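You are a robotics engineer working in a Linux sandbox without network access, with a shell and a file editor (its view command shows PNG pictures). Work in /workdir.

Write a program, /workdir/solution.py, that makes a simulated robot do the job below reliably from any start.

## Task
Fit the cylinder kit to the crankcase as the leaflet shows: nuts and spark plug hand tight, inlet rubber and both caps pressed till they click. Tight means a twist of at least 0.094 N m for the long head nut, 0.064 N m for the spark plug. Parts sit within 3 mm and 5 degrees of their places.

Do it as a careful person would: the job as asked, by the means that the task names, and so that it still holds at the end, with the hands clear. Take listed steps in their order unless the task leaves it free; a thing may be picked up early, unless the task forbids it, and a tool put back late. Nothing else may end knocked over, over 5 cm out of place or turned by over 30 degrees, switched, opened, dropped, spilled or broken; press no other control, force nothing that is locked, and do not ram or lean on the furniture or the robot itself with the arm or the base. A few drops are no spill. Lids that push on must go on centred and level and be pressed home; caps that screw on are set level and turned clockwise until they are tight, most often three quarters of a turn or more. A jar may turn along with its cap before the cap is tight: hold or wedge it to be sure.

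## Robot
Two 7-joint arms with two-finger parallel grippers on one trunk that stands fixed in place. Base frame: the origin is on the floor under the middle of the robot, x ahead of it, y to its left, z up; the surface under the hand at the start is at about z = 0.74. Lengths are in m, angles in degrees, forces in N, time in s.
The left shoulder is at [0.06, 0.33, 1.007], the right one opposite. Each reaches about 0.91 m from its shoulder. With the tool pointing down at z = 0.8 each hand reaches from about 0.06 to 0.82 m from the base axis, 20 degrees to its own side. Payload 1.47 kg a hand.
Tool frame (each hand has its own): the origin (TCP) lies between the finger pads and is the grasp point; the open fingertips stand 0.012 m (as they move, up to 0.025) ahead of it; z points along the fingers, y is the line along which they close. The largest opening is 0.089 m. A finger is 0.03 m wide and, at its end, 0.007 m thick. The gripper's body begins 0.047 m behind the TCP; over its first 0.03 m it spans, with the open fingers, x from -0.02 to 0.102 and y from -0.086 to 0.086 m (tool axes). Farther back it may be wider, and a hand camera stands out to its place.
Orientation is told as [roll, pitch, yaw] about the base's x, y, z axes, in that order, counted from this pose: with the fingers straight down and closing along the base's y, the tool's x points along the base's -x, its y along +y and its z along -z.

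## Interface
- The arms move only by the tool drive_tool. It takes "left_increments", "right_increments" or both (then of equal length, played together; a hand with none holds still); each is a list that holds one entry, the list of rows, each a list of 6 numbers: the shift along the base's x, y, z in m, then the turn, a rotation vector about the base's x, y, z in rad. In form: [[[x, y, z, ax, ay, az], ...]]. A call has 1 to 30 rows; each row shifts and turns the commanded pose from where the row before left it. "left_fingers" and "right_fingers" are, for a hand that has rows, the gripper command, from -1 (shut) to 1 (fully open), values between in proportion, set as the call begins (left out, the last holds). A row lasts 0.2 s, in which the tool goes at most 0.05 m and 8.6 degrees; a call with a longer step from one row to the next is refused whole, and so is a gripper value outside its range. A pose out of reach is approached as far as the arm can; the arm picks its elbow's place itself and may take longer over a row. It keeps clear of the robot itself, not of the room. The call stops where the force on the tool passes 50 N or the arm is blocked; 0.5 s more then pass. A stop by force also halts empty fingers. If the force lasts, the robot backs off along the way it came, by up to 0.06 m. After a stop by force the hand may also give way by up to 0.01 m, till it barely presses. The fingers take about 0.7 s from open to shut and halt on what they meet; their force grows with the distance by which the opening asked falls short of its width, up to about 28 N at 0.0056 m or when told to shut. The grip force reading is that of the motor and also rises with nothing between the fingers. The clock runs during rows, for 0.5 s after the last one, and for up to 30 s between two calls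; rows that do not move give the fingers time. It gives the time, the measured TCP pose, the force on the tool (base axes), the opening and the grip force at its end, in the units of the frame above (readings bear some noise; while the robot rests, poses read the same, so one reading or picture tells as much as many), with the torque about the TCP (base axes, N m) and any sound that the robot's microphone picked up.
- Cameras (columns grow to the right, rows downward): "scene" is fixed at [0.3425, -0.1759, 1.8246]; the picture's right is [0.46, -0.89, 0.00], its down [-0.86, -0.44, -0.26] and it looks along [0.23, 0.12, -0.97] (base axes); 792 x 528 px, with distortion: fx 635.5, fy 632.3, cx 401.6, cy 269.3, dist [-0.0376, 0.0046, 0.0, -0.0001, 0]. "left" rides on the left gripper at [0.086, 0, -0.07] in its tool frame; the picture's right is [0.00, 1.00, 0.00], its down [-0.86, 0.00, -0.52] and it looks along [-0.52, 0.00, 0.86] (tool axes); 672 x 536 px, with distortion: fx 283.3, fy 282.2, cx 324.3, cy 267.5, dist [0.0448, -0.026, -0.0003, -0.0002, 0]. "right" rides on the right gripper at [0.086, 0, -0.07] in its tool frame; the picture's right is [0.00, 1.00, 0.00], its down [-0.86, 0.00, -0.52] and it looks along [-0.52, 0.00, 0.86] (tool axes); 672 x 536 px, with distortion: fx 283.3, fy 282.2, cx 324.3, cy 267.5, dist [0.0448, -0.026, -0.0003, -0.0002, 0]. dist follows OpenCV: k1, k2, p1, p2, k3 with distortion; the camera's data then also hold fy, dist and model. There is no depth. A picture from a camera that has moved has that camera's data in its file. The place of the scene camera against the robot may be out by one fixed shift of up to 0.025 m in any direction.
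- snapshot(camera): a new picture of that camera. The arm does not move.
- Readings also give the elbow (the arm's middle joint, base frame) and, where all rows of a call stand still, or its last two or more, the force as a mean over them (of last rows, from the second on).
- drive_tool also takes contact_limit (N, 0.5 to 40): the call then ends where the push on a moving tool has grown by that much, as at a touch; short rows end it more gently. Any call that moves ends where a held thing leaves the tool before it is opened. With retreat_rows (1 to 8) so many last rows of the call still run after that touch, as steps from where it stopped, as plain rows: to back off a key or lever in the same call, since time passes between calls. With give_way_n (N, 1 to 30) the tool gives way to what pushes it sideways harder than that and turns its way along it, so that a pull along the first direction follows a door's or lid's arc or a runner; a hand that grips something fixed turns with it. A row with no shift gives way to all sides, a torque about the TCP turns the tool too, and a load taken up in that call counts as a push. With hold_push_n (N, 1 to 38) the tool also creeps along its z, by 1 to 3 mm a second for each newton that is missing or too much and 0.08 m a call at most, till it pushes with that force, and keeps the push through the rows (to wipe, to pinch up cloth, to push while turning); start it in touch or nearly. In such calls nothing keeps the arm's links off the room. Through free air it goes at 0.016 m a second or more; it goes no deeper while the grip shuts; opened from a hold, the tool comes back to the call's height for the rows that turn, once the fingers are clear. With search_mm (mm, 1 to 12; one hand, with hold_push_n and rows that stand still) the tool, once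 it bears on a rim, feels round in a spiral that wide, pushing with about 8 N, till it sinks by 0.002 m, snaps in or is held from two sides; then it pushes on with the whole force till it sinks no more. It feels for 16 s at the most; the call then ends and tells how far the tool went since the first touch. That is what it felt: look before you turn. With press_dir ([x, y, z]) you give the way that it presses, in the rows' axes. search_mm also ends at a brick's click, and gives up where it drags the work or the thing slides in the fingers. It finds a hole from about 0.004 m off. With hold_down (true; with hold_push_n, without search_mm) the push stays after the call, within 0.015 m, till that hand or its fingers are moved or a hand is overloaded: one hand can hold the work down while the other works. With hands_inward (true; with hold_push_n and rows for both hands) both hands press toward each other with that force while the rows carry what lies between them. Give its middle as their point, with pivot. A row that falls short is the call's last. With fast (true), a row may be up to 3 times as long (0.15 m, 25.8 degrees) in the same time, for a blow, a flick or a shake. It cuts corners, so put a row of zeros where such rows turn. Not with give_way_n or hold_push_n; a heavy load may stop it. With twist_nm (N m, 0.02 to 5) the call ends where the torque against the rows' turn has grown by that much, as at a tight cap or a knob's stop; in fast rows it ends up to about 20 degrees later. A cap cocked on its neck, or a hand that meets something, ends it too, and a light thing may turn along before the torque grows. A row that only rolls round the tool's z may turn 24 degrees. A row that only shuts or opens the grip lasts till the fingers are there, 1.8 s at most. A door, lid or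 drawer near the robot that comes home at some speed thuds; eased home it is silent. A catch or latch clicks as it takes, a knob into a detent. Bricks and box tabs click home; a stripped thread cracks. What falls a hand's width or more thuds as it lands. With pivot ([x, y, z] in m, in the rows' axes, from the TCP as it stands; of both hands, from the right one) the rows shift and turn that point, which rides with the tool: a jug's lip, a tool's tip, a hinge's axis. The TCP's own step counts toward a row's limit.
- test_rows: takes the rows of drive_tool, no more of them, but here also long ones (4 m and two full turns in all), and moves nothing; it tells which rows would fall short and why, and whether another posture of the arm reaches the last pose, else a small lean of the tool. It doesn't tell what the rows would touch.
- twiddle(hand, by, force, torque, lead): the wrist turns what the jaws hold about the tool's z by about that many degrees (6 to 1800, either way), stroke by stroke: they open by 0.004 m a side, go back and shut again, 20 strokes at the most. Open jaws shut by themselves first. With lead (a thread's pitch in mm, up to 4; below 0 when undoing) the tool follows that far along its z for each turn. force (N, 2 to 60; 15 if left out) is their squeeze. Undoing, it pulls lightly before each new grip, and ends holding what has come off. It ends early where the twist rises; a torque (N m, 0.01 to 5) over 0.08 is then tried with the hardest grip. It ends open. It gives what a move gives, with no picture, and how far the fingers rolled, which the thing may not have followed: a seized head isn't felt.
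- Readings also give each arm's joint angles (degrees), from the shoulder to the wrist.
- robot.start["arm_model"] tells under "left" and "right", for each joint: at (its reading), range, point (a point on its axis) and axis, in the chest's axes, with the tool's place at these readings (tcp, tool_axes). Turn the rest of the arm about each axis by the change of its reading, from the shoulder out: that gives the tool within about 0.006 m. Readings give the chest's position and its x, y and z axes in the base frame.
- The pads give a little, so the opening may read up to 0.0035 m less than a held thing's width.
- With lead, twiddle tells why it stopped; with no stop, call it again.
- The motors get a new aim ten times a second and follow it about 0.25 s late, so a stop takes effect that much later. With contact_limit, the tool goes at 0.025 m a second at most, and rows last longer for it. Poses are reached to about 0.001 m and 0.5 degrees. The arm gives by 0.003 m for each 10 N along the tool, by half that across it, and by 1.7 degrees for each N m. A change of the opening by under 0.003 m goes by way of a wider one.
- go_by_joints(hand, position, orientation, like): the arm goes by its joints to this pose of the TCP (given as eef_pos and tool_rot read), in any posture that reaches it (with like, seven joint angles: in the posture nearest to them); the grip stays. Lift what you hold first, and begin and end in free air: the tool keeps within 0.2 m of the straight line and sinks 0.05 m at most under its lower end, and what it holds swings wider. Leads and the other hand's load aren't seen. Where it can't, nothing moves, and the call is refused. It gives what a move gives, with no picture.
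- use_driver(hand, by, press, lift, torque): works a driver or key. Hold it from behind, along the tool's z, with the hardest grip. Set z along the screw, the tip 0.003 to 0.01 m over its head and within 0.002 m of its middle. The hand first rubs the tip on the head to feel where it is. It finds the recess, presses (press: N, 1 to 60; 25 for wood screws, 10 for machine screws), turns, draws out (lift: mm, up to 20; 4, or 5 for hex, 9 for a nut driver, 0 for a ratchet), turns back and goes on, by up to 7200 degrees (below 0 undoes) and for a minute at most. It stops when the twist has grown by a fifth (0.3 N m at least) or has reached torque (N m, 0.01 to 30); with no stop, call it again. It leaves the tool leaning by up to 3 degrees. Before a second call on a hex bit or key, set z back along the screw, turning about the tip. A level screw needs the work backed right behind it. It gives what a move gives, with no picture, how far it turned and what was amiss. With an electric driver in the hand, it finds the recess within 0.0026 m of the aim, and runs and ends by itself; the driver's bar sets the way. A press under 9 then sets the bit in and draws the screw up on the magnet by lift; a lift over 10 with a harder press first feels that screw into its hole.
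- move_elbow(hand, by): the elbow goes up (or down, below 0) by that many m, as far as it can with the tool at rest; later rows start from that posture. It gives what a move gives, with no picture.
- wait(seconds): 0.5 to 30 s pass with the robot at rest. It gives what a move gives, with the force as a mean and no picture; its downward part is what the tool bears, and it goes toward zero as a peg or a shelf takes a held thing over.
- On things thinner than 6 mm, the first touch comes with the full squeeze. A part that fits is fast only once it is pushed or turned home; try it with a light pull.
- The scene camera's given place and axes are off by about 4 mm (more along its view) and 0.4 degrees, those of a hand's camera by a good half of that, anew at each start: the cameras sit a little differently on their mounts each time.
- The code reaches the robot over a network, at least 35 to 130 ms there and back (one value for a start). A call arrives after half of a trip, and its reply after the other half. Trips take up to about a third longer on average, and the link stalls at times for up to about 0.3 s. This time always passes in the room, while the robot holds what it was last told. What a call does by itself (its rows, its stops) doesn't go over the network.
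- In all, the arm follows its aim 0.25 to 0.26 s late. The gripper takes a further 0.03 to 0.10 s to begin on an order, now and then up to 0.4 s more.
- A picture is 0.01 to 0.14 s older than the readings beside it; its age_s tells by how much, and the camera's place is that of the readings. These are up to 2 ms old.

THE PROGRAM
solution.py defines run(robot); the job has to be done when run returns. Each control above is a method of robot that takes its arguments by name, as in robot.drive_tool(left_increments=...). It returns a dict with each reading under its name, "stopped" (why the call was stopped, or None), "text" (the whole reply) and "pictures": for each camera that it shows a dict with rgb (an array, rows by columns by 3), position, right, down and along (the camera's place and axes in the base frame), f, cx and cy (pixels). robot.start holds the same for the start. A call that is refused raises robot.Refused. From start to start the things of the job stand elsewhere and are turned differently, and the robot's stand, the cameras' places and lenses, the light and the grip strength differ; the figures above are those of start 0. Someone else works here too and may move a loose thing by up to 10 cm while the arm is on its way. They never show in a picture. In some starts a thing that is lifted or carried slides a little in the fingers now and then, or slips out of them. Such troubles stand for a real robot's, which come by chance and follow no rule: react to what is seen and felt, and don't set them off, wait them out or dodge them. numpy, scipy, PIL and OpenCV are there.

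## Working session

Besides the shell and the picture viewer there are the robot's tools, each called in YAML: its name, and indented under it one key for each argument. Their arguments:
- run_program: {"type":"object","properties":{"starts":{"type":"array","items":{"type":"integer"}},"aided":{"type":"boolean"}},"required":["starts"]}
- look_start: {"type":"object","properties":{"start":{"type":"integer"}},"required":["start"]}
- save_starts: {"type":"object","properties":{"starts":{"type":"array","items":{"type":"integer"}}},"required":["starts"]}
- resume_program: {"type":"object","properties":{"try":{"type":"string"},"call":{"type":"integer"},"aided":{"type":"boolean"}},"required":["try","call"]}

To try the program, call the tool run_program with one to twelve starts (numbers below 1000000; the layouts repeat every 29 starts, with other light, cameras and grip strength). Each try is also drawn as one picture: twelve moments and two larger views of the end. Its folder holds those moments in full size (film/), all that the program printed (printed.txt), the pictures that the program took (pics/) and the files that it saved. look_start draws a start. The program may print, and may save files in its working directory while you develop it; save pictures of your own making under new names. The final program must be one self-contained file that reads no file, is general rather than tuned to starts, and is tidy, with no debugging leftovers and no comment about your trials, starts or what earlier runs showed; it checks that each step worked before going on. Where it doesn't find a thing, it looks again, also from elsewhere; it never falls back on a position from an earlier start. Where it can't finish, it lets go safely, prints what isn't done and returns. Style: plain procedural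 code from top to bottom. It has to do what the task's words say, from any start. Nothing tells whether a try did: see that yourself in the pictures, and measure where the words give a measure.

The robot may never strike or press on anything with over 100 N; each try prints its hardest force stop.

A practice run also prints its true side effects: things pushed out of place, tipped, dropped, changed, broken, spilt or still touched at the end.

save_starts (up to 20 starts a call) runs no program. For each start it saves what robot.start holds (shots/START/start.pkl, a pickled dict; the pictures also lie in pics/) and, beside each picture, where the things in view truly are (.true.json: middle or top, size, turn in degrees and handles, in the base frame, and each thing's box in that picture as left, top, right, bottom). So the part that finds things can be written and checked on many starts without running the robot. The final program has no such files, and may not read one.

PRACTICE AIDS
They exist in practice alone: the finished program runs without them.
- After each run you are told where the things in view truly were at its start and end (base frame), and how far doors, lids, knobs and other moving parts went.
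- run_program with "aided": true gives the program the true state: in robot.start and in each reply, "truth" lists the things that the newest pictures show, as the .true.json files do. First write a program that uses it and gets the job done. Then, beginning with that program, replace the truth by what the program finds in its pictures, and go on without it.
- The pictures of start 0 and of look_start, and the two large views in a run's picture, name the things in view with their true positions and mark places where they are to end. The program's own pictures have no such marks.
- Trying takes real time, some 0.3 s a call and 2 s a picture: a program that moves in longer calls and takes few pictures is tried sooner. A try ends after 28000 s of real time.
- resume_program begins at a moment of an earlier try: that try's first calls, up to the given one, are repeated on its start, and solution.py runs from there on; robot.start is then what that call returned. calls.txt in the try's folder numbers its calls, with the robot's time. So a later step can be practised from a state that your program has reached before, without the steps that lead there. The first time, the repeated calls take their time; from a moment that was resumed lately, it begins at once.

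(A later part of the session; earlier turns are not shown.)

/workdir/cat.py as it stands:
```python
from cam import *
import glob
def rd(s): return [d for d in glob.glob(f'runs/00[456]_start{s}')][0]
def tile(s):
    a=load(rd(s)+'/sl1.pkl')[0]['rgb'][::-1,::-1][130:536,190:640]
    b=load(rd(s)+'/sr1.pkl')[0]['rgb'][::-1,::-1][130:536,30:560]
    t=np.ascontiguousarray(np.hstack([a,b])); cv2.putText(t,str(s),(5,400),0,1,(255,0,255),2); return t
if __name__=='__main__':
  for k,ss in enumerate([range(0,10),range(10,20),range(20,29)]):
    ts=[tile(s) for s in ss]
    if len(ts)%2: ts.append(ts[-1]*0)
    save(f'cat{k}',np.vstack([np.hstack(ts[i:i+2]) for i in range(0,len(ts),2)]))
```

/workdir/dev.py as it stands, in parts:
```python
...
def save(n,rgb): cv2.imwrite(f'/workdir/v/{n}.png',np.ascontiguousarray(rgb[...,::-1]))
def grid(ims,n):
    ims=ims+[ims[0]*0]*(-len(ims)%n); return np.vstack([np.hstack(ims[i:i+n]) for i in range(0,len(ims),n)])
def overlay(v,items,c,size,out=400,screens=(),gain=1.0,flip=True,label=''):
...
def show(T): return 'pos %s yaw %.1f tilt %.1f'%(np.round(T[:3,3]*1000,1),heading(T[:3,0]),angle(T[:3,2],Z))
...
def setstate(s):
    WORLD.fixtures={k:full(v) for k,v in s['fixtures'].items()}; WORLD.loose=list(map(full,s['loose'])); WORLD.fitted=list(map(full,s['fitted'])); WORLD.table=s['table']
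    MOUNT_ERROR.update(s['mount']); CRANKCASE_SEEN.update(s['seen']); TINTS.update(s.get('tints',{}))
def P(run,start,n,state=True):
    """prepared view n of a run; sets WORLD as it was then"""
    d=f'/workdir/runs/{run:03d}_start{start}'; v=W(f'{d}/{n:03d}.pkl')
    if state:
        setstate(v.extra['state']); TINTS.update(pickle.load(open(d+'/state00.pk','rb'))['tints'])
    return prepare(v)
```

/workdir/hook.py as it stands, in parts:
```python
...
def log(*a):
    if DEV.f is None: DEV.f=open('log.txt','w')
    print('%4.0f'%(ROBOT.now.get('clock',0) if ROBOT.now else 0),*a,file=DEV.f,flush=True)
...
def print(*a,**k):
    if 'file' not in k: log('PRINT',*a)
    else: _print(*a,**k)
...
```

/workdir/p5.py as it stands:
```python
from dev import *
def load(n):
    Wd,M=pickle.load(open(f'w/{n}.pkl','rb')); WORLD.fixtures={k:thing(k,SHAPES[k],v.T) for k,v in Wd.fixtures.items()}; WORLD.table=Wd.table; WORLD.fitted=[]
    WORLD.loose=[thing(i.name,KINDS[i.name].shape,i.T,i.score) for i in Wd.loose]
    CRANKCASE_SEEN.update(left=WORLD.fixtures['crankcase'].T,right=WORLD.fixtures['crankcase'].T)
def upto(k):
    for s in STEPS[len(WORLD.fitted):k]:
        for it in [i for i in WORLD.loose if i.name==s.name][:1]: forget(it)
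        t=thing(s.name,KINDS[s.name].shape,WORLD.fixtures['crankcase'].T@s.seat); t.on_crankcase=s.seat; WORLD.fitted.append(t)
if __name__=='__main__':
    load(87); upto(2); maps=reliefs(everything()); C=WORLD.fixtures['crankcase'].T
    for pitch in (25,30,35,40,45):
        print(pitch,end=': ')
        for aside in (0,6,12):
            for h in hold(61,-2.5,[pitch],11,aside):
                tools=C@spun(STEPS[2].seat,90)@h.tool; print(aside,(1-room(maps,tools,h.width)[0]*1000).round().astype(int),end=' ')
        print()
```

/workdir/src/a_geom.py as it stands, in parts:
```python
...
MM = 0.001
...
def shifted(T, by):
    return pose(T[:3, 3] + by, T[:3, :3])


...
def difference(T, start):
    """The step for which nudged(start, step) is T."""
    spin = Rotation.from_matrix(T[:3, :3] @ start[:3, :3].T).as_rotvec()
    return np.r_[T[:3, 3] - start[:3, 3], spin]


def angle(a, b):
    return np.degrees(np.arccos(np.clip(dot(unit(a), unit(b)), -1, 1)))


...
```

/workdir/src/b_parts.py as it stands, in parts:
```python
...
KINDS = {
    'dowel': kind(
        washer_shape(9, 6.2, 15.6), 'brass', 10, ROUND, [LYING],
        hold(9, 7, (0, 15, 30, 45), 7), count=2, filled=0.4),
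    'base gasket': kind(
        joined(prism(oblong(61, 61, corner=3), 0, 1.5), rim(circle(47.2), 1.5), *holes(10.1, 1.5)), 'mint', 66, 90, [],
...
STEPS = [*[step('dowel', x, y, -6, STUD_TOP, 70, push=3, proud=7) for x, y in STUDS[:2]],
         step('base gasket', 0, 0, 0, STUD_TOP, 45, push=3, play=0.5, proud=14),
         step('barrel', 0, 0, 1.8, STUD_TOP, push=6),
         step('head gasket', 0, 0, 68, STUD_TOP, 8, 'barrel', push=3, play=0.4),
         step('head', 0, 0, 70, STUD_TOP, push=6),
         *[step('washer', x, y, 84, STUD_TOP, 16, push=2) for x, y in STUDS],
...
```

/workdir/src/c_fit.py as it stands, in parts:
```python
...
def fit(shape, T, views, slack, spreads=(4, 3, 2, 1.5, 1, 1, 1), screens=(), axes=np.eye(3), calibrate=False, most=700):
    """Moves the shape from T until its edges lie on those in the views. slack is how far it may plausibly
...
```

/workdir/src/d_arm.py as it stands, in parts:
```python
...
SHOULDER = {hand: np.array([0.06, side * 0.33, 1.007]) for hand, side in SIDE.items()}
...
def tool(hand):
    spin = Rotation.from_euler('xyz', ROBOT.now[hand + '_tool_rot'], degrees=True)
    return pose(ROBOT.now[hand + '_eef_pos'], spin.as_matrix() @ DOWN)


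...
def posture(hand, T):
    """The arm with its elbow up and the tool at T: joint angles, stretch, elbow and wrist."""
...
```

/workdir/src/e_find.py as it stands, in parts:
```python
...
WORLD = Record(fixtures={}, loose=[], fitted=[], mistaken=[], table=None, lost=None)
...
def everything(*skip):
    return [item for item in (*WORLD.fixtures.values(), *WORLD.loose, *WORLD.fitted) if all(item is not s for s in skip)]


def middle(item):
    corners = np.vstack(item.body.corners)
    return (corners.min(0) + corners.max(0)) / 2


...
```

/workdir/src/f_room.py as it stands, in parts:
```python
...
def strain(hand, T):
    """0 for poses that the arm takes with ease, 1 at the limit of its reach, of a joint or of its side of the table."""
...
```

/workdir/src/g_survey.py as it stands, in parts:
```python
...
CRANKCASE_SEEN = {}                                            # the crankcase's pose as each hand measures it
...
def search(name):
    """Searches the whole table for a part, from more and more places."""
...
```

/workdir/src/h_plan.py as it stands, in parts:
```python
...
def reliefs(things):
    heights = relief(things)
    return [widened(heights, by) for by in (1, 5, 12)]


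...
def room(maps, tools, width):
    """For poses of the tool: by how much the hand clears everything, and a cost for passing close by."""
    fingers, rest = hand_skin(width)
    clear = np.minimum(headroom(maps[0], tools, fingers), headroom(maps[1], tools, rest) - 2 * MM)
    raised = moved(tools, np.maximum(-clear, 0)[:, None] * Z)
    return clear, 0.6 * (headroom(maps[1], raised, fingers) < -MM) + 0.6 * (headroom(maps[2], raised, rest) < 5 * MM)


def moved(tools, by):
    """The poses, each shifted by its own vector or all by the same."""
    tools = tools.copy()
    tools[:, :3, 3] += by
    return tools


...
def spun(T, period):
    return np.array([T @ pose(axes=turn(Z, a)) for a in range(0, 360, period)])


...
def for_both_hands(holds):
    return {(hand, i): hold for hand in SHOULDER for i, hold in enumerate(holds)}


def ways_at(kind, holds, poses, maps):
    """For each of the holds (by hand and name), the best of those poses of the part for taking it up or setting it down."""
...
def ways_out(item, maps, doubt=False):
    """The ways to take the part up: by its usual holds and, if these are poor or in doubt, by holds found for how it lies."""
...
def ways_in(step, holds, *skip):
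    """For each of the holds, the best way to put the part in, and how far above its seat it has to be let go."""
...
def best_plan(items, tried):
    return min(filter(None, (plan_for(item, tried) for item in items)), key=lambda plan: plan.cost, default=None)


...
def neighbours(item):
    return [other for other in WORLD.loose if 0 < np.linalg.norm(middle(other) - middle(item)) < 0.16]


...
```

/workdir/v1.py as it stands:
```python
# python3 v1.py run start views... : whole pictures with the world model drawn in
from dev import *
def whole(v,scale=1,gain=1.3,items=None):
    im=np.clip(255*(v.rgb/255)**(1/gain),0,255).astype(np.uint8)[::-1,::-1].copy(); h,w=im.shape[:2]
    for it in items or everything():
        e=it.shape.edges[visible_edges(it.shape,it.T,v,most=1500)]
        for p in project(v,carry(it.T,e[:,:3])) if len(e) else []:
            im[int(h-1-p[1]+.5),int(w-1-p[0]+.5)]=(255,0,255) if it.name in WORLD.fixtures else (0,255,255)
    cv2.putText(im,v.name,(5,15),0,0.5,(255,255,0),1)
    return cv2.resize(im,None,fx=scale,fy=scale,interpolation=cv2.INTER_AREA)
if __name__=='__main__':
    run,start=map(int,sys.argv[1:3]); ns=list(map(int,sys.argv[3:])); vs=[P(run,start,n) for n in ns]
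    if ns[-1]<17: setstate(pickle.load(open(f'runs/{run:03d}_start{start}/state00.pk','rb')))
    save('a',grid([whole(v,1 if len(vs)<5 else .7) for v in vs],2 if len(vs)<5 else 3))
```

```bash
cd /workdir && awk '/== 2 /{p=1} p' runs/034_start110/log.txt | grep -v "sight .* ok$\|  lower [0-9]*  \[" | cut -c1-140 | awk 'BEGIN{n=0} / == /{n=0} {n++; if(n<26 || /FAILED/) print}' | head -150; head -3 runs/034_start110/log.txt | cut -c1-400; ls -la --time-style=full-iso runs/034_start*/state*.pk | awk '{print $7,$9}' | cut -c1-8,19- | paste - - - - | head -30
```

```text
 309 == 2 base gasket call 179
 319   look gasket l #45 was 0.58 now 0.69 [498.8 356.5 757. ] y-2 t0.0 moved [-0.1 -0.6 -0.1] 
 344   look  block l #47 was 0.64 now 0.63 [487.5 281.8 764.5] y117 t0.0 moved [-0.3 -0.2 -0.2] 
 344   plan l hold 7 cost 38.6 tilt 25>25 STAGE [472. 202. 740.] y-152 t0.0
 364    lower 4  
 368   take #48 still 0.67 w 60.7 shift [0.  0.3 0.3] off [-1.5 -9.1  0.3]
 382    lower 8 STOP [-165.2  -19.8  -77.4] F [ 0.2 -0.8 -0.8]
 394   look gasket l #51 was 1.00 now 0.55 [471.2 202.4 740.5] y-151 t0.0 moved [-0.5 -0.1 -7.9] 
 394   plan l hold 8 cost 37.9 tilt 25>25 STAGE [760.   2. 740.] y150 t0.0
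 408   take #52 still 0.69 w 68.3
 408 PRINT base gasket: the fingers met something on their way to the base gasket; trying again
 425   look gasket r #54 was 0.55 now 0.66 [472.2 202.4 740. ] y-151 t0.0 moved [ 1.  -0.  -0.5] 
 425   plan r hold 8 cost 38.8 tilt 25>25 STAGE [ 512. -306.  740.] y-106 t0.0
 441    lower 4 STOP 
 446   take #55 still 0.62 w 60.9 shift [-0.6  0.3  0.3] off [-1.2 -1.2 -0.2]
 461    lower 8 STOP [-124.7 -528.   -85.6] F [-0.5 -0.1  0.7]
 472   look gasket r #58 was 1.00 now 0.55 [ 511.8 -305.8  740. ] y-106 t0.0 moved [-0.4 -0.1 -0.3] 
 472   plan r hold 7 cost 38.3 tilt 25>25 STAGE [ 648. -302.  740.] y-106 t0.0
 490    lower 4 STOP 
 494   take #59 still 0.58 w 60.8 shift [0.1 0.2 0.1] off [ 0.7 -1.  -0.2]
 522   look gasket r #62 was 1.00 now 0.43 [ 649.  -301.7  740.6] y74 t0.0 moved [-0.5 -0.4  0.3] 
 522   plan r hold 7 cost 38.4 tilt 25>25 STAGE [ 512. -306.  740.] y74 t0.0
 537    lower 4 STOP 
 542   take #63 still 0.65 w 61.0 shift [ 0.1 -0.  -0.3] off [ 0.1 -1.  -0.4]
 557    lower 8 STOP [-123.5 -527.9  -85.3] F [1.2 0.7 0.2]
 998 FAILED STEP base gasket
 998 == 3 barrel call 576
1010   look barrel l #104 was 0.64 now 0.70 [629.1 359.8 764. ] y-92 t0.0 moved [-0.2 -0.2 -0.1] 
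1010   plan l hold 0 cost 0.6 tilt 0>0 rise 0
1023   take #105 still 0.72 w 84.1 shift [ 0.1 -0.   0.1] off [-0.7 -0.4 -0. ]
1026   load #106 SLID [0.  0.3 3.  0.1] w 84.1
1047 == 4 head gasket call 604
1054   look gasket l #109 was 0.67 now 0.79 [551.6 468.7 756.3] y-2 t0.0 moved [-0.7 -0.8 -0.1] 
1054   plan l hold 0 cost 0.1 tilt 0>0 rise 3
1066   take #110 still 0.75 w 54.4 shift [0.  0.2 0.4] off [0.8 0.6 0.3]
1088    centre 4 [ 0.2 -0.2  3.1] F [-0.1  0.6 -0.5]
1091 == 5 head call 635
1101   look head l #114 was 0.55 now 0.63 [635.  -76.9 754.5] y113 t5.9 moved [-0.2  0.1  0.1] 
1101   plan l hold 0 cost 0.9 tilt 6>0 rise 0
1113   take #115 still 0.60 w 26.1 shift [ 0.1 -0.1  0.2] off [-0.4 -0.4 -0. ]
1117   load #116 SLID [0.  0.1 5.2 0.3] w 26.1
1133 == 6 washer call 664
1140   look washer l #119 was 0.49 now 0.83 [459.7 -23.5 757.7] y0 t0.0 moved [ 0.3 -0.4  1.3] 
1140   plan l hold 0 cost 2.3 tilt 30>30 rise 8
1154   take #120 still 0.50 w 14.9 shift [-0.2  0.  -0.4] off [ 0.2  1.  -0.1]
1165    lower 4 STOP [ 1.1 -0.5  9.4] F [-0.3 -0.3 -0.2]
1168   sight #122 n1 0.13 [-0.1  0.   5.5] tilt 0.3 NOT SEATED
1180   sight #124 n3 0.37 [-0.  -0.5  4.9] tilt 0.9 NOT SEATED
1190   sight #126 n5 0.40 [-0.1 -0.1  5.5] tilt 1.7 NOT SEATED
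1203   look washer l #128 was 0.52 now 0.81 [461.4 -65.3 757.5] y2 t0.0 moved [ 0.3 -0.2  0.9] 
1203   plan l hold 4 cost 3.3 tilt 0>0 rise 14
1219   take #129 still 0.69 w 13.7 shift [-0.  -0.1 -0. ] off [-0.4  0.1 -0. ]
1234    centre 3 [ 0.3  0.2 12.4] F [-1.   0.1  0.5]
1242 == 7 washer call 735
1252   look washer l #135 was 0.56 now 0.70 [ 463.3 -107.   757. ] y2 t0.0 moved [0.7 0.2 0.4] 
1252   plan l hold 0 cost 2.3 tilt 30>30 rise 8
1273   take #136 still 0.41 w 14.0 shift [-0.2 -0.1  0.5] off [-0.1  0.  -0.2]
1279   load #137 SLID [ 0.  0. -1.  4.] w 14.0
1288   sight #138 n1 0.02 [0.  0.  2.6] tilt 0.2 NOT SEATED
1297 == 8 washer call 768
1308   look washer l #142 was 0.53 now 0.75 [ 464.5 -149.4  757.7] y-0 t0.0 moved [ 0.3 -0.2  1.1] 
1308   plan l hold 0 cost 2.4 tilt 30>30 rise 8
1324   take #143 still 0.29 w 13.8 shift [ 0.1 -0.  -0. ] off [0.4 0.5 0. ]
1340   sight #145 n1 0.02 [ 0.1 -0.  -0. ] tilt 0.1 NOT SEATED
1349 == 9 washer call 800
1357   look washer l #149 was 0.40 now 0.33 [680.2 173.1 916.4] y-94 t0.0 moved [ 0.3 -0.2 -4.8] 
1357 PRINT washer: there is no hold for it; trying again
1368   look washer l #151 was 0.33 now 0.62 [680.  173.3 916. ] y-94 t0.0 moved [-0.1  0.2 -0.4] 
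1368 PRINT washer: there is no hold for it; trying again
1377   look washer l #153 was 0.62 now 0.67 [680.1 173.4 916. ] y-94 t0.0 moved [0.1 0.1 0. ] 
1377 PRINT washer: there is no hold for it; trying again
1387   look washer l #155 was 0.67 now 0.65 [680.  173.6 915.9] y-94 t0.0 moved [-0.1  0.1 -0.1] 
1387 PRINT washer: there is no hold for it; trying again
1396   look washer l #157 was 0.65 now 0.61 [679.9 173.6 915.7] y-94 t0.0 moved [-0.1  0.1 -0.2] 
1396 PRINT washer: there is no hold for it; trying again
1396 FAILED STEP washer
1396 == 10 nut call 828
1406   look nut l #159 was 0.37 now 0.43 [501.2 -70.4 749. ] y32 t0.0 moved [-0.2  0.3 -0. ] 
1406   plan l hold 0 cost 0.0 tilt 0>0 rise 0
1418   take #160 still 0.42 w 12.8 shift [-0.  0. -0.] off [0.4 1.1 0.2]
1430    lower 6 STOP [-0.1 -0.   6. ] F [ 1.2 -0.1  0.2]
1490    twiddle 1060.0 7  z 128.5
1564    twiddle 1032.0 8 the twist at the wrist rose to the torque asked for z 124.5
1567 == 11 nut call 855
1583   look nut l #164 was 0.47 now 0.46 [529.7 188.9 740.1] y-1 t0.0 moved [-0.1 -0.1 -0. ] 
1583   plan l hold 7 cost 2.8 tilt 0>0 rise 0
1600   take #165 still 0.44 w 14.6 shift [ 0.  -0.  -0.1] off [ 0.  -0.9  0.1]
1612    lower 6 STOP [ 1.8 -1.3  8.8] F [-0.5  0.1 -0.5]
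1619    feel [-0.7 -0.2  5.9] F [-0.1 -0.3  1. ] it sank and bears again, or is held from
1677    twiddle 1070.0 7  z 127.6
1746    twiddle 1080.0 7  z 124.5
1798    twiddle 646.0 6 the twist at the wrist rose to the torque asked for z 123.4
1807 == 12 nut call 894
1820   look nut r #171 was 0.49 now 0.46 [ 760.2 -133.7  740. ] y-3 t0.0 moved [ 0.2  0.6 -0.1] 
1820   plan r hold 2 cost 2.8 tilt 15>15 STAGE [560.  -46.  748.4] y-75 t0.0
1836   take #172 still 0.21 w 12.8 shift [-0.  -0.5 -0. ] off [-0.7 -0.5 -0. ]
1866   look nut l #175 was 1.00 now 0.41 [560.5 -45.7 749. ] y-75 t0.0 moved [-0.2  0.1 -0. ] 
1866   plan l hold 0 cost 0.0 tilt 0>0 rise 0
1880   take #176 still 0.40 w 12.8 shift [ 0.1 -0.2  0. ] off [-0.4  0.5  0. ]
1892    lower 6 STOP [-0.4  0.2  6.2] F [ 1.2 -1.6 -0.5]
1952    twiddle 1060.0 7  z 129.1
2019    twiddle 1080.0 7  z 126.8
2072    twiddle 646.0 6 the twist at the wrist rose to the torque asked for z 125.2
2082 == 13 nut call 960
2089   look nut l #182 was 0.54 now 0.59 [779.1  65.5 740. ] y33 t0.0 moved [ 1.7  0.3 -0.1] 
2089   plan l hold 2 cost 3.5 tilt 15>15 STAGE [560.  -46.  748.4] y-150 t0.0
2105   take #183 still 0.36 w 13.4 shift [-1.  -0.4  0. ] off [-0.3  1.2 -0.1]
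2118    lower 8 STOP [ -73.1 -223.2 -168.2] F [ 0.5  0.3 -0.1]
2131   look nut l #186 was 1.00 now 0.44 [560.9 -47.2 749.8] y-149 t0.0 moved [-0.  -0.3  0.8] 
2131   plan l hold 0 cost 0.0 tilt 0>0 rise 0
2145   take #187 still 0.43 w 13.3 shift [-0.2  0.1 -0.3] off [0.4 0.7 0. ]
2156    lower 7 STOP [ 0.4 -0.1  6.8] F [ 0.   1.2 -0.4]
2225    twiddle 1250.0 8  z 129.3
2295    twiddle 914.0 8 the twist at the wrist rose to the torque asked for z 127.1
2298 == 14 spark plug call 1017
2312   look k plug r #191 was 0.49 now 0.43 [ 580.2 -219.8  740. ] y-3 t0.0 moved [-0.1  0.3 -0. ] 
2312   plan r hold 0 cost 2.0 tilt 0>0 STAGE [560.  -46.  748.4] y90 t0.0
2329   take #192 still 0.35 w 11.8 shift [ 0.1  0.  -0. ] off [-0.4 -0.4  0.1]
2341    lower 8 STOP [-123.4 -265.  -168.3] F [0.  0.4 0.5]
2365   look k plug l #197 was 1.00 now 0.37 [559.3 -45.8 750.5] y88 t0.0 moved [-0.1 -0.1  1.6] 
2365   plan l hold 3 cost 0.0 tilt 0>0 rise 0
2382   take #198 still 0.40 w 11.8 shift [-0.1  0.1 -0.5] off [-0.5 -0.5  0. ]
2386    ! go_by_joints ['heard: thud'] stopped (left hand): the held thing left the tool; the commanded pose is now the measured one
2386    travel left [660. 197. 999.] miss [ 26.1  97.1 -34.7  -0.2   0.2 -37.1] elbow off 3 [23. 31. -1. 64.  0. 85. 40.] [22. 31.  0. 64. -
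2386 PRINT spark plug: the part slipped from the fingers; trying again
2404   search near views 199 202 missing []
2430   look k plug r #204 was 0.40 now 0.46 [635.8 -21.4 762.5] y38 t97.9 moved [ 0.1 -0.1 -0.2] 
2430   plan r hold (0, 45) cost 7.9 tilt 45>53 STAGE [560.  -46.  748.4] y-15 t0.0
2450   take #205 still 0.31 w 12.0 shift [0.  0.1 0.1] off [-0.1  0.3 -0.2]
2452    ! drive_tool [] stopped in row 7 (right hand): the held thing left the tool; the commanded pose is now the measured one
2452    travel right [542. -28. 823.] miss [-83.   21.4 -59.5 -60.8 -41.6   9.9] elbow off 38 [   4.   37.   20.   84.   11.   60. -105.] [ 
2452 PRINT spark plug: the part slipped from the fingers; trying again
2468   search near views 206 209 missing []
2501   look k plug r #213 was 0.23 now 0.22 [697.1 -78.6 759.5] y172 t90.0 moved [-0.9 -0.  -0.8] 
2535   look k plug l #217 was 0.22 now 0.30 [698.2 -78.3 759.5] y173 t90.0 moved [ 0.6  0.5 -0. ] 
2535   plan l hold 14 cost 5.0 tilt 35>55 STAGE [480. 190. 740.] y30 t0.0
2555    ! drive_tool [] stopped in row 6 (left hand): the arm was blocked (forearm on something outside); the commanded pose is now th
2557   take #218 still 0.23 w 20.4
2557 PRINT spark plug: the fingers met something on their way to the spark plug; trying again
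3234 FAILED STEP spark plug
3234 == 15 plug cap call 1400
3250   look ug cap l #282 was 0.75 now 0.74 [ 454.9 -187.1  749.5] y-0 t0.0 moved [ 0.1 -0.2  0.4] 
3250   plan l hold 0 cost 0.3 tilt 0>0 rise 0
3265   take #283 still 0.65 w 20.9 shift [-0.2  0.   0. ] off [ 0.  -0.4 -0. ]
3284    bear 6 dz -23.8 [  0.2   0.7 -25.3] F [-0.4  0.1  0.6] clicks 0
3288   NOT FAST
3288   sight #285 n1 0.18 [-0.1  0.   3.5] tilt 2.0 NOT SEATED
3298   sight #287 n3 0.16 [-0.1  0.2  3.4] tilt 2.0 NOT SEATED
3304   sight #289 n5 0.17 [0.  0.2 5.8] tilt 0.8 NOT SEATED
3304   sight #290 n1 0.27 [0.3 0.2 7.3] tilt 1.7 NOT SEATED
 103 survey crank 0.68 leafl 0.85 left  0.54 right 0.65 | cap 75 cap 70 bloc 64 rubb 63 barr 64 head 55 wash 56 wash 53 wash 52 wash 49 gask 67 gask 58 nut 54 nut 49 nut 47 dowe 50 dowe 48 nut 37 plug 49 | missing [] | L-R [-0.4  0.3  0.5  0.1]
 137   look et cap l #22 was 0.70 now 0.70 [764.9 157.3 741.9] y0 t0.0 moved [-1.1  1.5  1.5] 
 137   plan l hold (165, 8) cost 4.6 tilt 8>8 STAGE [508. 114. 740.] y-120 t0.0
22:00:55 runs/034_start110/state00.pk	22:02:17 runs/034_start110/state01.pk	22:02:57 runs/034_start110/state02.pk	22:12:47 runs/034_start110/state03.pk
22:13:26 runs/034_start110/state04.pk	22:14:03 runs/034_start110/state05.pk	22:14:38 runs/034_start110/state06.pk	22:16:15 runs/034_start110/state07.pk
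22:17:12 runs/034_start110/state08.pk	22:18:11 runs/034_start110/state09.pk	22:19:06 runs/034_start110/state10.pk	22:23:28 runs/034_start110/state11.pk
22:34:33 runs/034_start110/state12.pk	22:40:33 runs/034_start110/state13.pk	22:45:43 runs/034_start110/state14.pk	23:05:17 runs/034_start110/state15.pk
23:19:03 runs/034_start110/state16.pk	23:20:08 runs/034_start110/state17.pk	23:23:10 runs/034_start110/state18.pk	21:59:44 runs/034_start115/state00.pk
22:00:57 runs/034_start115/state01.pk	22:03:12 runs/034_start115/state02.pk	22:03:47 runs/034_start115/state03.pk	22:04:41 runs/034_start115/state04.pk
22:05:43 runs/034_start115/state05.pk	22:06:44 runs/034_start115/state06.pk	22:07:30 runs/034_start115/state07.pk	22:08:11 runs/034_start115/state08.pk
22:09:26 runs/034_start115/state09.pk	22:10:19 runs/034_start115/state10.pk	22:19:02 runs/034_start115/state11.pk	22:27:07 runs/034_start115/state12.pk
22:33:15 runs/034_start115/state13.pk	22:40:22 runs/034_start115/state14.pk	22:44:38 runs/034_start115/state15.pk	22:45:46 runs/034_start115/state16.pk
22:46:48 runs/034_start115/state17.pk	22:54:25 runs/034_start115/state18.pk	21:59:53 runs/034_start119/state00.pk	22:00:59 runs/034_start119/state01.pk
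22:01:57 runs/034_start119/state02.pk	22:02:31 runs/034_start119/state03.pk	22:03:22 runs/034_start119/state04.pk	22:04:07 runs/034_start119/state05.pk
22:05:07 runs/034_start119/state06.pk	22:06:01 runs/034_start119/state07.pk	22:07:30 runs/034_start119/state08.pk	22:10:06 runs/034_start119/state09.pk
22:21:25 runs/034_start119/state10.pk	22:28:20 runs/034_start119/state11.pk	22:38:10 runs/034_start119/state12.pk	22:43:44 runs/034_start119/state13.pk
22:51:54 runs/034_start119/state14.pk	23:00:36 runs/034_start119/state15.pk	23:01:37 runs/034_start119/state16.pk	23:03:07 runs/034_start119/state17.pk
23:04:23 runs/034_start119/state18.pk	21:59:38 runs/034_start135/state00.pk	22:00:47 runs/034_start135/state01.pk	22:03:12 runs/034_start135/state02.pk
22:03:45 runs/034_start135/state03.pk	22:05:43 runs/034_start135/state04.pk	22:06:25 runs/034_start135/state05.pk	22:07:27 runs/034_start135/state06.pk
22:08:13 runs/034_start135/state07.pk	22:09:06 runs/034_start135/state08.pk	22:09:50 runs/034_start135/state09.pk	22:10:32 runs/034_start135/state10.pk
00:29:32 runs/034_start135/state11.pk	00:37:43 runs/034_start135/state12.pk	00:47:43 runs/034_start135/state13.pk	00:55:18 runs/034_start135/state14.pk
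01:01:02 runs/034_start135/state15.pk	01:02:24 runs/034_start135/state16.pk	01:05:13 runs/034_start135/state17.pk	01:06:57 runs/034_start135/state18.pk
```

```bash
cd /workdir && export OMP_NUM_THREADS=1 OPENBLAS_NUM_THREADS=1
cat truthlib.py | head -40; cat > g6.py <<'E'
from dev import *
from p5 import load
for s in range(29):
    load(s); C=WORLD.fixtures['crankcase'].T; o=[]
    for k in (10,11,12,13,14):
        st=STEPS[k]; h=KINDS[st.name].holds[0]; T=shifted(C@st.seat@h.tool,(st.entry+3*MM)*Z)
        o.append(min(posture(hd,T)[1] for hd in SHOULDER))
    if max(o)>.6: print(s,show(C),np.round(o,4))
E
python3 g6.py; cat > g7.py <<'E'
from dev import *
ims=[]
for s,c,ns in ((119,[.495,-.160,.757],(63,64,65,66,83,84)),(115,[.3946,-.152,.757],(72,73,81,82,83,84))):
  for n in ns:
    v=P(34,s,n); it=[i for i in WORLD.loose if i.name=='washer' and np.linalg.norm(middle(i)-c)<.01] if n in (63,64,72,73) else []
    ims.append(overlay(v,[(i.shape,i.T) for i in it],c,0.06,260,gain=1.3))
save('a',grid(ims,6))
E
python3 g7.py
```

```text
from dev import *
from cat import rd
import json
NAMES={'crankcase stand':'crankcase','hollow dowel':'dowel','green base gasket':'base gasket','cylinder barrel':'barrel','copper head gasket':'head gasket','cylinder head':'head','head washer':'washer','reed valve block':'reed block','long head nut':'nut'}
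OFF={'crankcase':(28,0,1),'dowel':(0,0,8),'base gasket':(0,0,.75),'barrel':(0,-9.5,27),'head gasket':(0,0,.75),'head':(0,0,13),'washer':(0,0,.8),'reed block':(0,0,-8.5),'nut':(0,0,13.3)}
def truth(s):
    out=[]
    for t in json.load(open(f'/workdir/shots/{s}/pics/000_scene.true.json'))['things']:
        n=NAMES.get(t['name'])
        if n:
            R=turn(Z,t['yaw']); out.append(Record(name=n,T=pose(np.array(t['centre'])-R@np.array(OFF[n])*MM,R),tilt=t['tilt'],centre=np.array(t['centre'])))
    return out
def survey(s): return [V('/workdir/'+rd(s)+'/'+n+'.pkl') for n in ['sl0','sl1','sr0','sr1','sr2','sr3']]
7 pos [642.2 123.4 832.1] yaw -78.0 tilt 0.1 [0.6107 0.5517 0.5748 0.5889 0.5895]
15 pos [630.2 -56.2 831.4] yaw 128.4 tilt 0.2 [0.5685 0.62   0.6108 0.5783 0.6022]
19 pos [645.1  35.2 832.4] yaw -66.7 tilt 0.0 [0.646  0.5851 0.6189 0.6135 0.6234]
23 pos [657.6 194.9 832.2] yaw -94.1 tilt 0.0 [0.6005 0.5517 0.5584 0.5943 0.5843]
```

View /workdir/v/a.png

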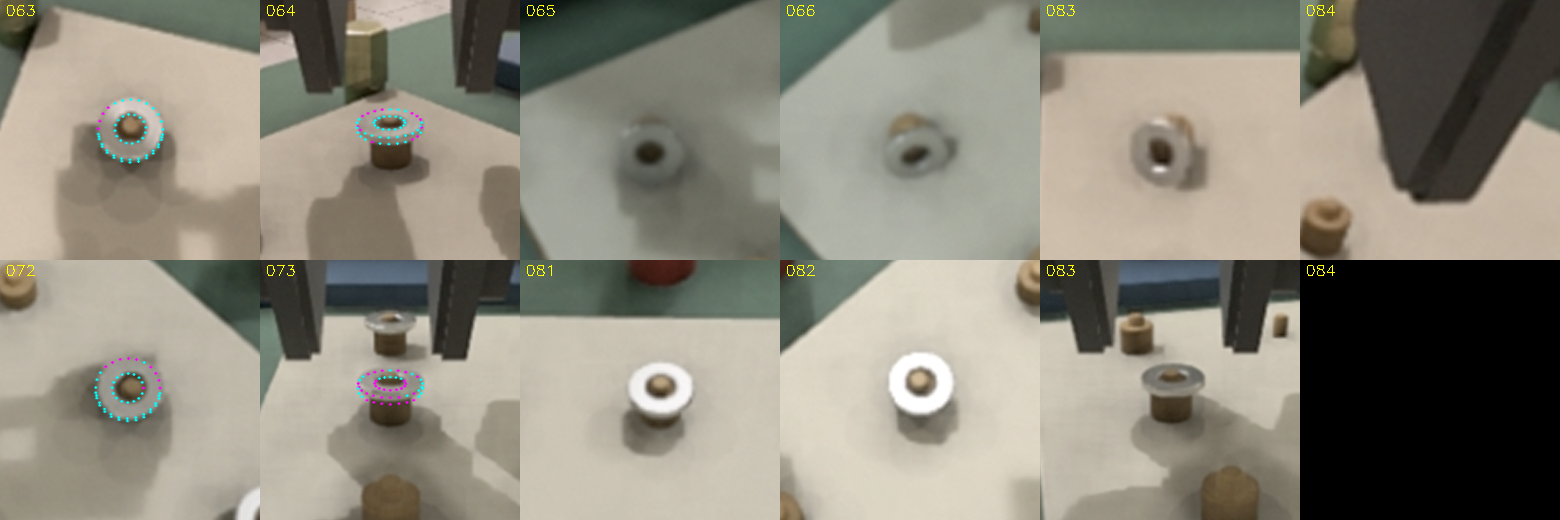

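```bash
cd /workdir && export OMP_NUM_THREADS=1 OPENBLAS_NUM_THREADS=1; cat > s2.py <<'E'
import glob,re,numpy as np,collections
D=collections.defaultdict(list)
for f in sorted(glob.glob('runs/0[23]*/log.txt')):
    if int(f[5:8])<31: continue
    for l in open(f):
        m=re.search(r'== \d+ (.*) call',l)
        if m: step=m[1]
        m=re.search(r'take .* off \[([^\]]*)\]',l)
        if m: D[step].append(np.array(m[1].split(),float))
for k,v in D.items(): v=np.array(v); print(k,len(v),'mean',v.mean(0).round(1),'sd',v.std(0).round(1),'max z',v[:,1].max())
E
python3 s2.py; awk '$1>2540 && $1<3240' runs/034_start110/log.txt | cut -c1-140 | head -70; cat > g8.py <<'E'
from dev import *
v=P(34,110,45); print(show(WORLD.fixtures['crankcase'].T))
setstate(P(34,110,46).extra['state'])
it=[i for i in WORLD.loose if i.name=='base gasket'][0]; maps=reliefs(everything(it)); k=KINDS[it.name]
print('out',{a:round(w.cost,1) for a,w in ways_out(it,maps).items()})
print('in',{a:(round(w.cost,1),round(w.rise*1e3)) for a,w in ways_in(STEPS[2],for_both_hands(k.holds)).items()})
for o in neighbours(it): print(o.name,{a:round(w.cost,1) for a,w in ways_at(k,for_both_hands(k.holds),spun(it.T,90),reliefs(everything(it,o))).items()})
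C=WORLD.fixtures['crankcase'].T; maps=reliefs(everything())
for i,h in enumerate(k.holds):
    tools=C@spun(STEPS[2].seat,90)@h.tool
    print(i,'%.0f'%angle(h.tool[:3,2],-Z),(1-room(maps,tools,h.width)[0]*1000).round(),strain('left',moved(tools,.097*Z)).round(1),strain('right',moved(tools,.097*Z)).round(1))
v=P(34,110,218); _,s,e,w=posture('left',v.tool); print(s,e,w,show(v.tool),angle(v.tool[:3,2],-Z))
E
python3 g8.py; python3 v1.py 34 110 45 217 218 204
```

```text
dowel 28 mean [0.  0.2 0. ] sd [0.8 0.8 0.2] max z 1.9
base gasket 24 mean [-0.1 -0.9 -0.1] sd [0.7 1.8 0.2] max z 0.8
barrel 15 mean [0.3 0.2 0.1] sd [0.7 0.5 0.1] max z 1.0
head gasket 8 mean [0.2 0.  0. ] sd [0.7 0.7 0.3] max z 1.0
head 8 mean [ 0.1 -0.2  0. ] sd [0.6 0.4 0.1] max z 0.6
washer 32 mean [ 0.   0.2 -0. ] sd [0.6 0.6 0.1] max z 1.9
nut 54 mean [ 0.1  0.1 -0. ] sd [0.6 0.7 0.1] max z 2.1
spark plug 17 mean [ 0.2 -0.  -0.1] sd [0.7 0.5 0.1] max z 1.2
plug cap 9 mean [0.  0.1 0.1] sd [0.5 0.8 0.1] max z 1.4
reed block 20 mean [-0.1  0.3  0. ] sd [0.7 0.7 0.2] max z 1.6
inlet rubber 18 mean [0.2 0.1 0. ] sd [0.7 0.5 0.2] max z 1.2
inlet cap 16 mean [-0.2  0.3  0. ] sd [0.8 0.7 0.1] max z 1.9
2555    ! drive_tool [] stopped in row 6 (left hand): the arm was blocked (forearm on something outside); the commanded pose is now th
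2557   take #218 still 0.23 w 20.4
2557 PRINT spark plug: the fingers met something on their way to the spark plug; trying again
2572   look k plug l #220 was 0.30 now 0.45 [698.3 -79.3 762.4] y-174 t97.6 moved [ 0.1 -1.4  0.6] 
2614   look k plug r #224 was 0.45 now 0.21 [697.5 -78.4 759.5] y172 t90.0 moved [-0.3  1.2 -0.6] 
2648   look k plug l #228 was 0.21 now 0.32 [698.3 -78.4 759.5] y173 t90.0 moved [ 0.2  0.1 -0. ] 
2648   plan l hold 15 cost 6.0 tilt 35>55 STAGE [560.  -46.  748.4] y165 t0.0
2670    ! drive_tool [] stopped in row 5 (left hand): the arm was blocked (forearm on something outside); the commanded pose is now th
2671   take #229 still 0.41 w 19.9
2671 PRINT spark plug: the fingers met something on their way to the spark plug; trying again
2694   look k plug l #233 was 0.32 now 0.38 [698.3 -78.6 762.3] y-174 t97.1 moved [ 0.1 -0.5  0.6] 
2735   look k plug r #237 was 0.38 now 0.22 [697.6 -78.3 759.5] y172 t90.0 moved [-0.3  0.4 -0.6] 
2756   look k plug l #239 was 0.22 now 0.45 [698.4 -78.9 762.3] y-174 t97.5 moved [ 0.4 -0.8  0.6] 
2798   look k plug r #243 was 0.45 now 0.23 [697.5 -78.3 759.5] y172 t90.0 moved [-0.4  0.8 -0.6] 
2820   look k plug l #245 was 0.23 now 0.46 [698.4 -78.9 762.3] y-174 t97.4 moved [ 0.4 -0.8  0.6] 
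2859   look k plug r #249 was 0.46 now 0.22 [697.7 -78.5 759.5] y172 t90.0 moved [-0.4  0.7 -0.6] 
2881   look k plug l #251 was 0.22 now 0.47 [698.2 -79.2 762.3] y-174 t97.3 moved [ 0.1 -1.   0.6] 
2923   look k plug r #255 was 0.47 now 0.23 [697.5 -78.4 759.5] y172 t90.0 moved [-0.2  1.  -0.6] 
2957   look k plug l #259 was 0.23 now 0.32 [698.4 -78.  759.5] y174 t90.0 moved [ 0.3  0.6 -0. ] 
2957   plan l hold 14 cost 8.1 tilt 35>55 STAGE [480. 190. 740.] y30 t0.0
2977    ! drive_tool [] stopped in row 6 (left hand): the arm was blocked (forearm on something outside); the commanded pose is now th
2978   take #260 still 0.22 w 19.4
2978 PRINT spark plug: the fingers met something on their way to the spark plug; trying again
3005   look k plug l #264 was 0.32 now 0.33 [698.4 -78.6 759.5] y173 t90.0 moved [ 0.1 -0.6 -0. ] 
3005   plan l hold 15 cost 10.3 tilt 35>55 STAGE [560.  -46.  748.4] y165 t0.0
3027    ! drive_tool [] stopped in row 6 (left hand): the arm was blocked (forearm on something outside); the commanded pose is now th
3029   take #265 still 0.36 w 20.4
3029 PRINT spark plug: the fingers met something on their way to the spark plug; trying again
3065   look k plug l #269 was 0.33 now 0.30 [698.2 -78.3 759.5] y173 t90.0 moved [-0.2  0.3  0. ] 
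3065   plan l hold 14 cost 13.6 tilt 35>55 STAGE [480. 190. 740.] y30 t0.0
3099    ! drive_tool [] stopped in row 6 (left hand): the arm was blocked (forearm on something outside); the commanded pose is now th
3100   take #270 still 0.22 w 19.5
3100 PRINT spark plug: the fingers met something on their way to the spark plug; trying again
3141   look k plug r #274 was 0.30 now 0.24 [697.6 -78.3 759.5] y172 t90.0 moved [-0.2 -0.1 -0. ] 
3141   plan r hold (270, -18) cost 15.6 tilt 18>18 STAGE [588.9 -35.9 758.9] y-68 t90.0
3179   take #275 still 0.14 w 65.1 shift [ 0.  -0.1  0. ] off [-0.1 -0.6  0.1]
3194    lower 8 STOP [ -93.5 -256.4 -157.6] F [ 0.  -0.8  0.5]
3234   look k plug r #280 was 1.00 now 0.36 [588.5 -36.  762.8] y-54 t98.3 moved [-0.2  0.5  0.7] 
3234 FAILED STEP spark plug
3234 == 15 plug cap call 1400
pos [658.5 197.8 831.5] yaw -93.5 tilt 0.1
out {}
in {('left', 0): (np.float64(1.2), 32)}
reed block {('left', 0): np.float64(0.6), ('left', 7): np.float64(5.3)}
barrel {('left', 0): np.float64(0.6), ('left', 1): np.float64(1.0), ('left', 2): np.float64(1.0), ('left', 3): np.float64(2.0), ('left', 4): np.float64(2.1), ('left', 7): np.float64(4.6), ('left', 8): np.float64(4.6), ('left', 9): np.float64(5.0), ('left', 10): np.float64(5.2)}
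head gasket {}
0 0 [32. 32. 32. 32.] [0.  1.5 0.  0. ] [4.7 4.7 4.7 4.7]
1 15 [57. 57. 57. 57.] [0.  1.4 0.  1.3] [6.6 2.9 2.9 6.6]
2 15 [57. 57. 57. 57.] [0.  1.6 0.  0. ] [2.9 6.6 6.6 2.9]
3 30 [58. 58. 58. 58.] [0.  1.1 0.  3.6] [8.2 1.4 1.4 8.3]
4 30 [58. 58. 58. 58.] [0.  3.6 0.  0.3] [1.4 8.3 8.2 1.4]
5 45 [53. 53. 53. 53.] [0.  0.7 0.4 5.6] [9.8 0.7 0.5 9.8]
6 45 [53. 53. 53. 53.] [0.4 5.6 0.  0.7] [0.5 9.8 9.8 0.7]
7 25 [56. 56. 56. 56.] [0.  1.3 0.  2.3] [7.2 2.3 2.3 7.2]
8 25 [56. 56. 56. 56.] [0.  2.3 0.  0. ] [2.3 7.2 7.2 2.3]
9 38 [61. 61. 61. 61.] [0.  0.9 0.  4.1] [8.6 1.2 1.2 8.6]
10 38 [61. 61. 61. 61.] [0.  4.1 0.  0.9] [1.2 8.6 8.6 1.2]
0.6197707276070799 [0.3261 0.2395 1.1052] [0.6468 0.1305 1.0124] pos [706.6 -11.4 804.9] yaw -97.1 tilt 144.7 35.301971957583014
```

View /workdir/v/a.png

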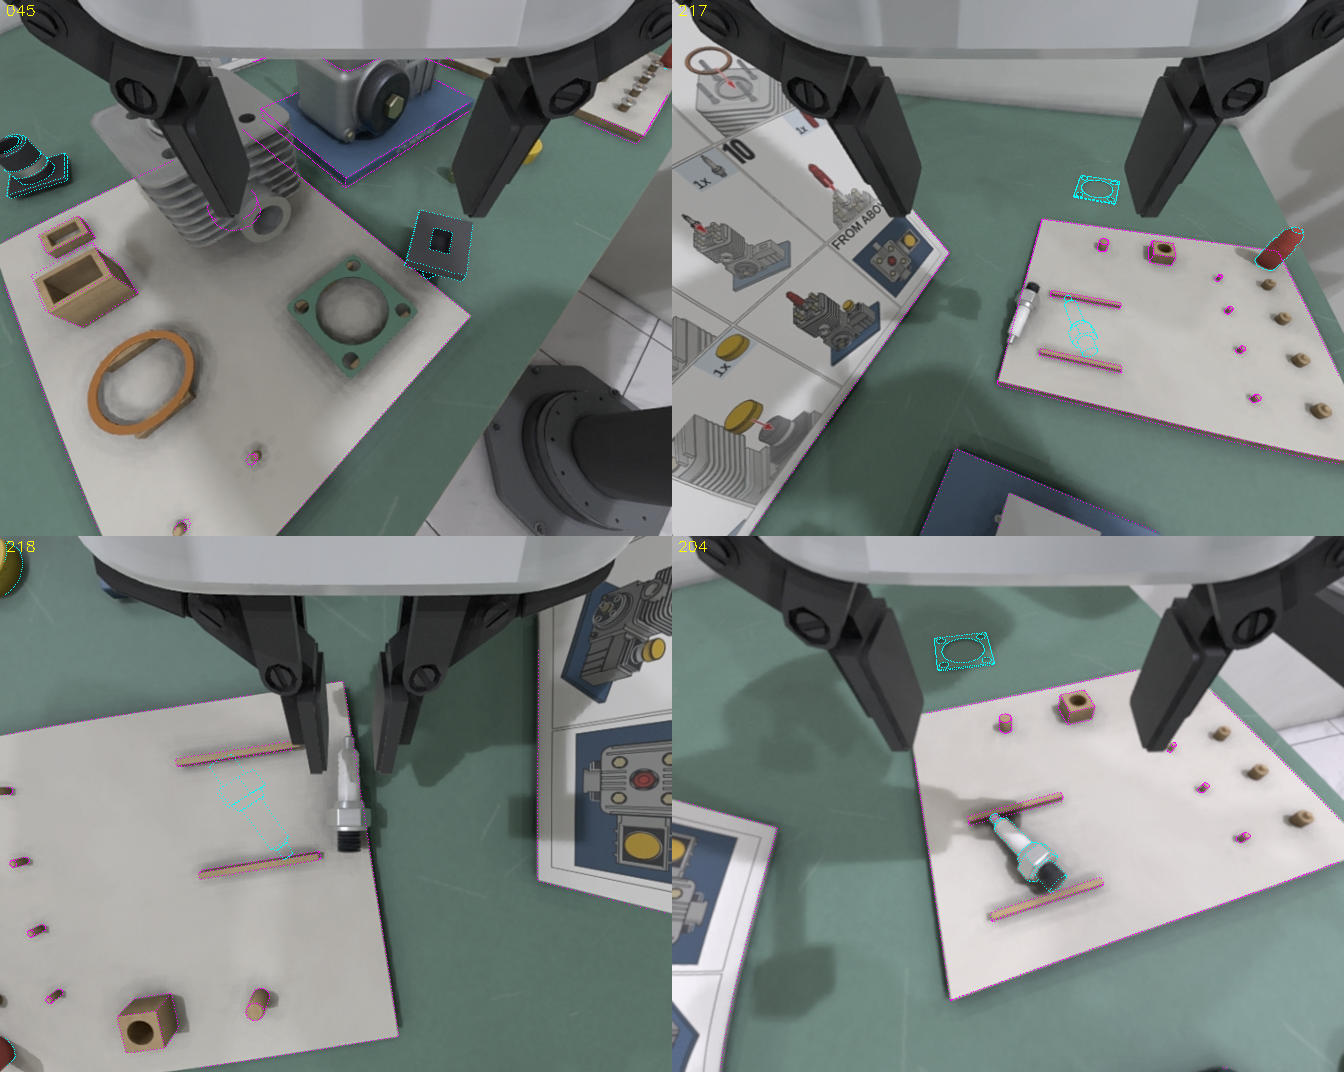

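```bash
cd /workdir && export OMP_NUM_THREADS=1 OPENBLAS_NUM_THREADS=1; cat > g9.py <<'E'
from dev import *
ims=[]
for r,s,n in ((34,115,142),(34,115,155),(33,180,58),(31,108,166)):
    v=P(r,s,n); name,T,h=v.extra['load']; T=v.tool@T; reed=[i for i in WORLD.fitted if i.name=='reed block'][0]
    seat=CRANKCASE_SEEN[v.hand]@STEPS[16].seat
    f=fit(KINDS[name].shape,T,[v],(1,1,1,2,2,3),(2,1.5,1,1,1))
    print(name,v.hand,'reed on crankcase',show(reed.on_crankcase),'| refit',(difference(f.T,T)*np.repeat([1e3,57.3],3)).round(1),'%.2f'%f.score,'strain',strain(v.hand,v.tool).round(2))
    ims.append(overlay(v,[(KINDS[name].shape,T),(reed.shape,seat)],T[:3,3]-.008*Z,0.085,440,gain=1.8))
save('a',grid(ims,4))
E
python3 g9.py; cat > g10.py <<'E'
from dev import *
import cProfile,pstats
P(34,135,88)
pr=cProfile.Profile(); pr.enable(); p=best_plan([i for i in WORLD.loose if i.name=='nut'],Counter()); pr.disable()
pstats.Stats(pr).sort_stats('cumtime').print_stats(16)
E
python3 g10.py | cut -c1-130 | tail -24
```

```text
inlet rubber left reed on crankcase pos [ 81.6  -0.5 -16. ] yaw 0.1 tilt 0.0 | refit [ 0.3  0.1 -0.3  0.1 -0.3 -0.4] 0.53 strain 0.0
inlet rubber right reed on crankcase pos [ 81.6  -0.5 -16. ] yaw 0.1 tilt 0.0 | refit [ 0.4 -0.1 -0.2  0.9  1.  -0.7] 0.54 strain 0.0
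inlet rubber left reed on crankcase pos [ 81.5   0.1 -16. ] yaw 0.5 tilt 0.0 | refit [-0.1  0.3  0.1  0.6  0.3 -0.6] 0.52 strain 0.0
inlet rubber left reed on crankcase pos [ 81.4   0.3 -15.7] yaw -0.6 tilt 0.2 | refit [-0.4 -0.1 -0.7  0.4  0.  -0.1] 0.48 strain 0.0
         163342867 function calls (163234207 primitive calls) in 261.348 seconds

   Ordered by: cumulative time
   List reduced from 200 to 16 due to restriction <16>

   ncalls  tottime  percall  cumtime  percall filename:lineno(function)
        1    0.000    0.000  261.348  261.348 /workdir/src/h_plan.py:224(best_plan)
 108661/1    0.053    0.000  261.348  261.348 {built-in method builtins.min}
        5    0.003    0.001  261.348   52.270 /workdir/src/h_plan.py:225(<genexpr>)
        4    0.004    0.001  261.345   65.336 /workdir/src/h_plan.py:204(plan_for)
        4    0.005    0.001  260.307   65.077 /workdir/src/h_plan.py:190(by_free_spot)
      392    2.936    0.007  246.017    0.628 /workdir/src/h_plan.py:57(ways_at)
      200    0.007    0.000  245.787    1.229 /workdir/src/h_plan.py:179(stagings)
      164    0.029    0.000  224.660    1.370 /workdir/src/h_plan.py:200(<lambda>)
    54184    0.907    0.000  172.239    0.003 /workdir/src/h_plan.py:33(arm_cost)
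   162488    5.835    0.000  169.302    0.001 /workdir/src/f_room.py:72(strain)
   162504   57.336    0.000  160.075    0.001 /workdir/src/d_arm.py:72(posture)
   119762    1.959    0.000   68.012    0.001 /workdir/src/h_plan.py:18(room)
   479048   30.291    0.000   65.573    0.000 /workdir/src/f_room.py:51(headroom)
   149296    0.487    0.000   64.823    0.000 /workdir/src/h_plan.py:67(<genexpr>)
  4344312   12.483    0.000   35.929    0.000 /workdir/src/a_geom.py:18(unit)
```

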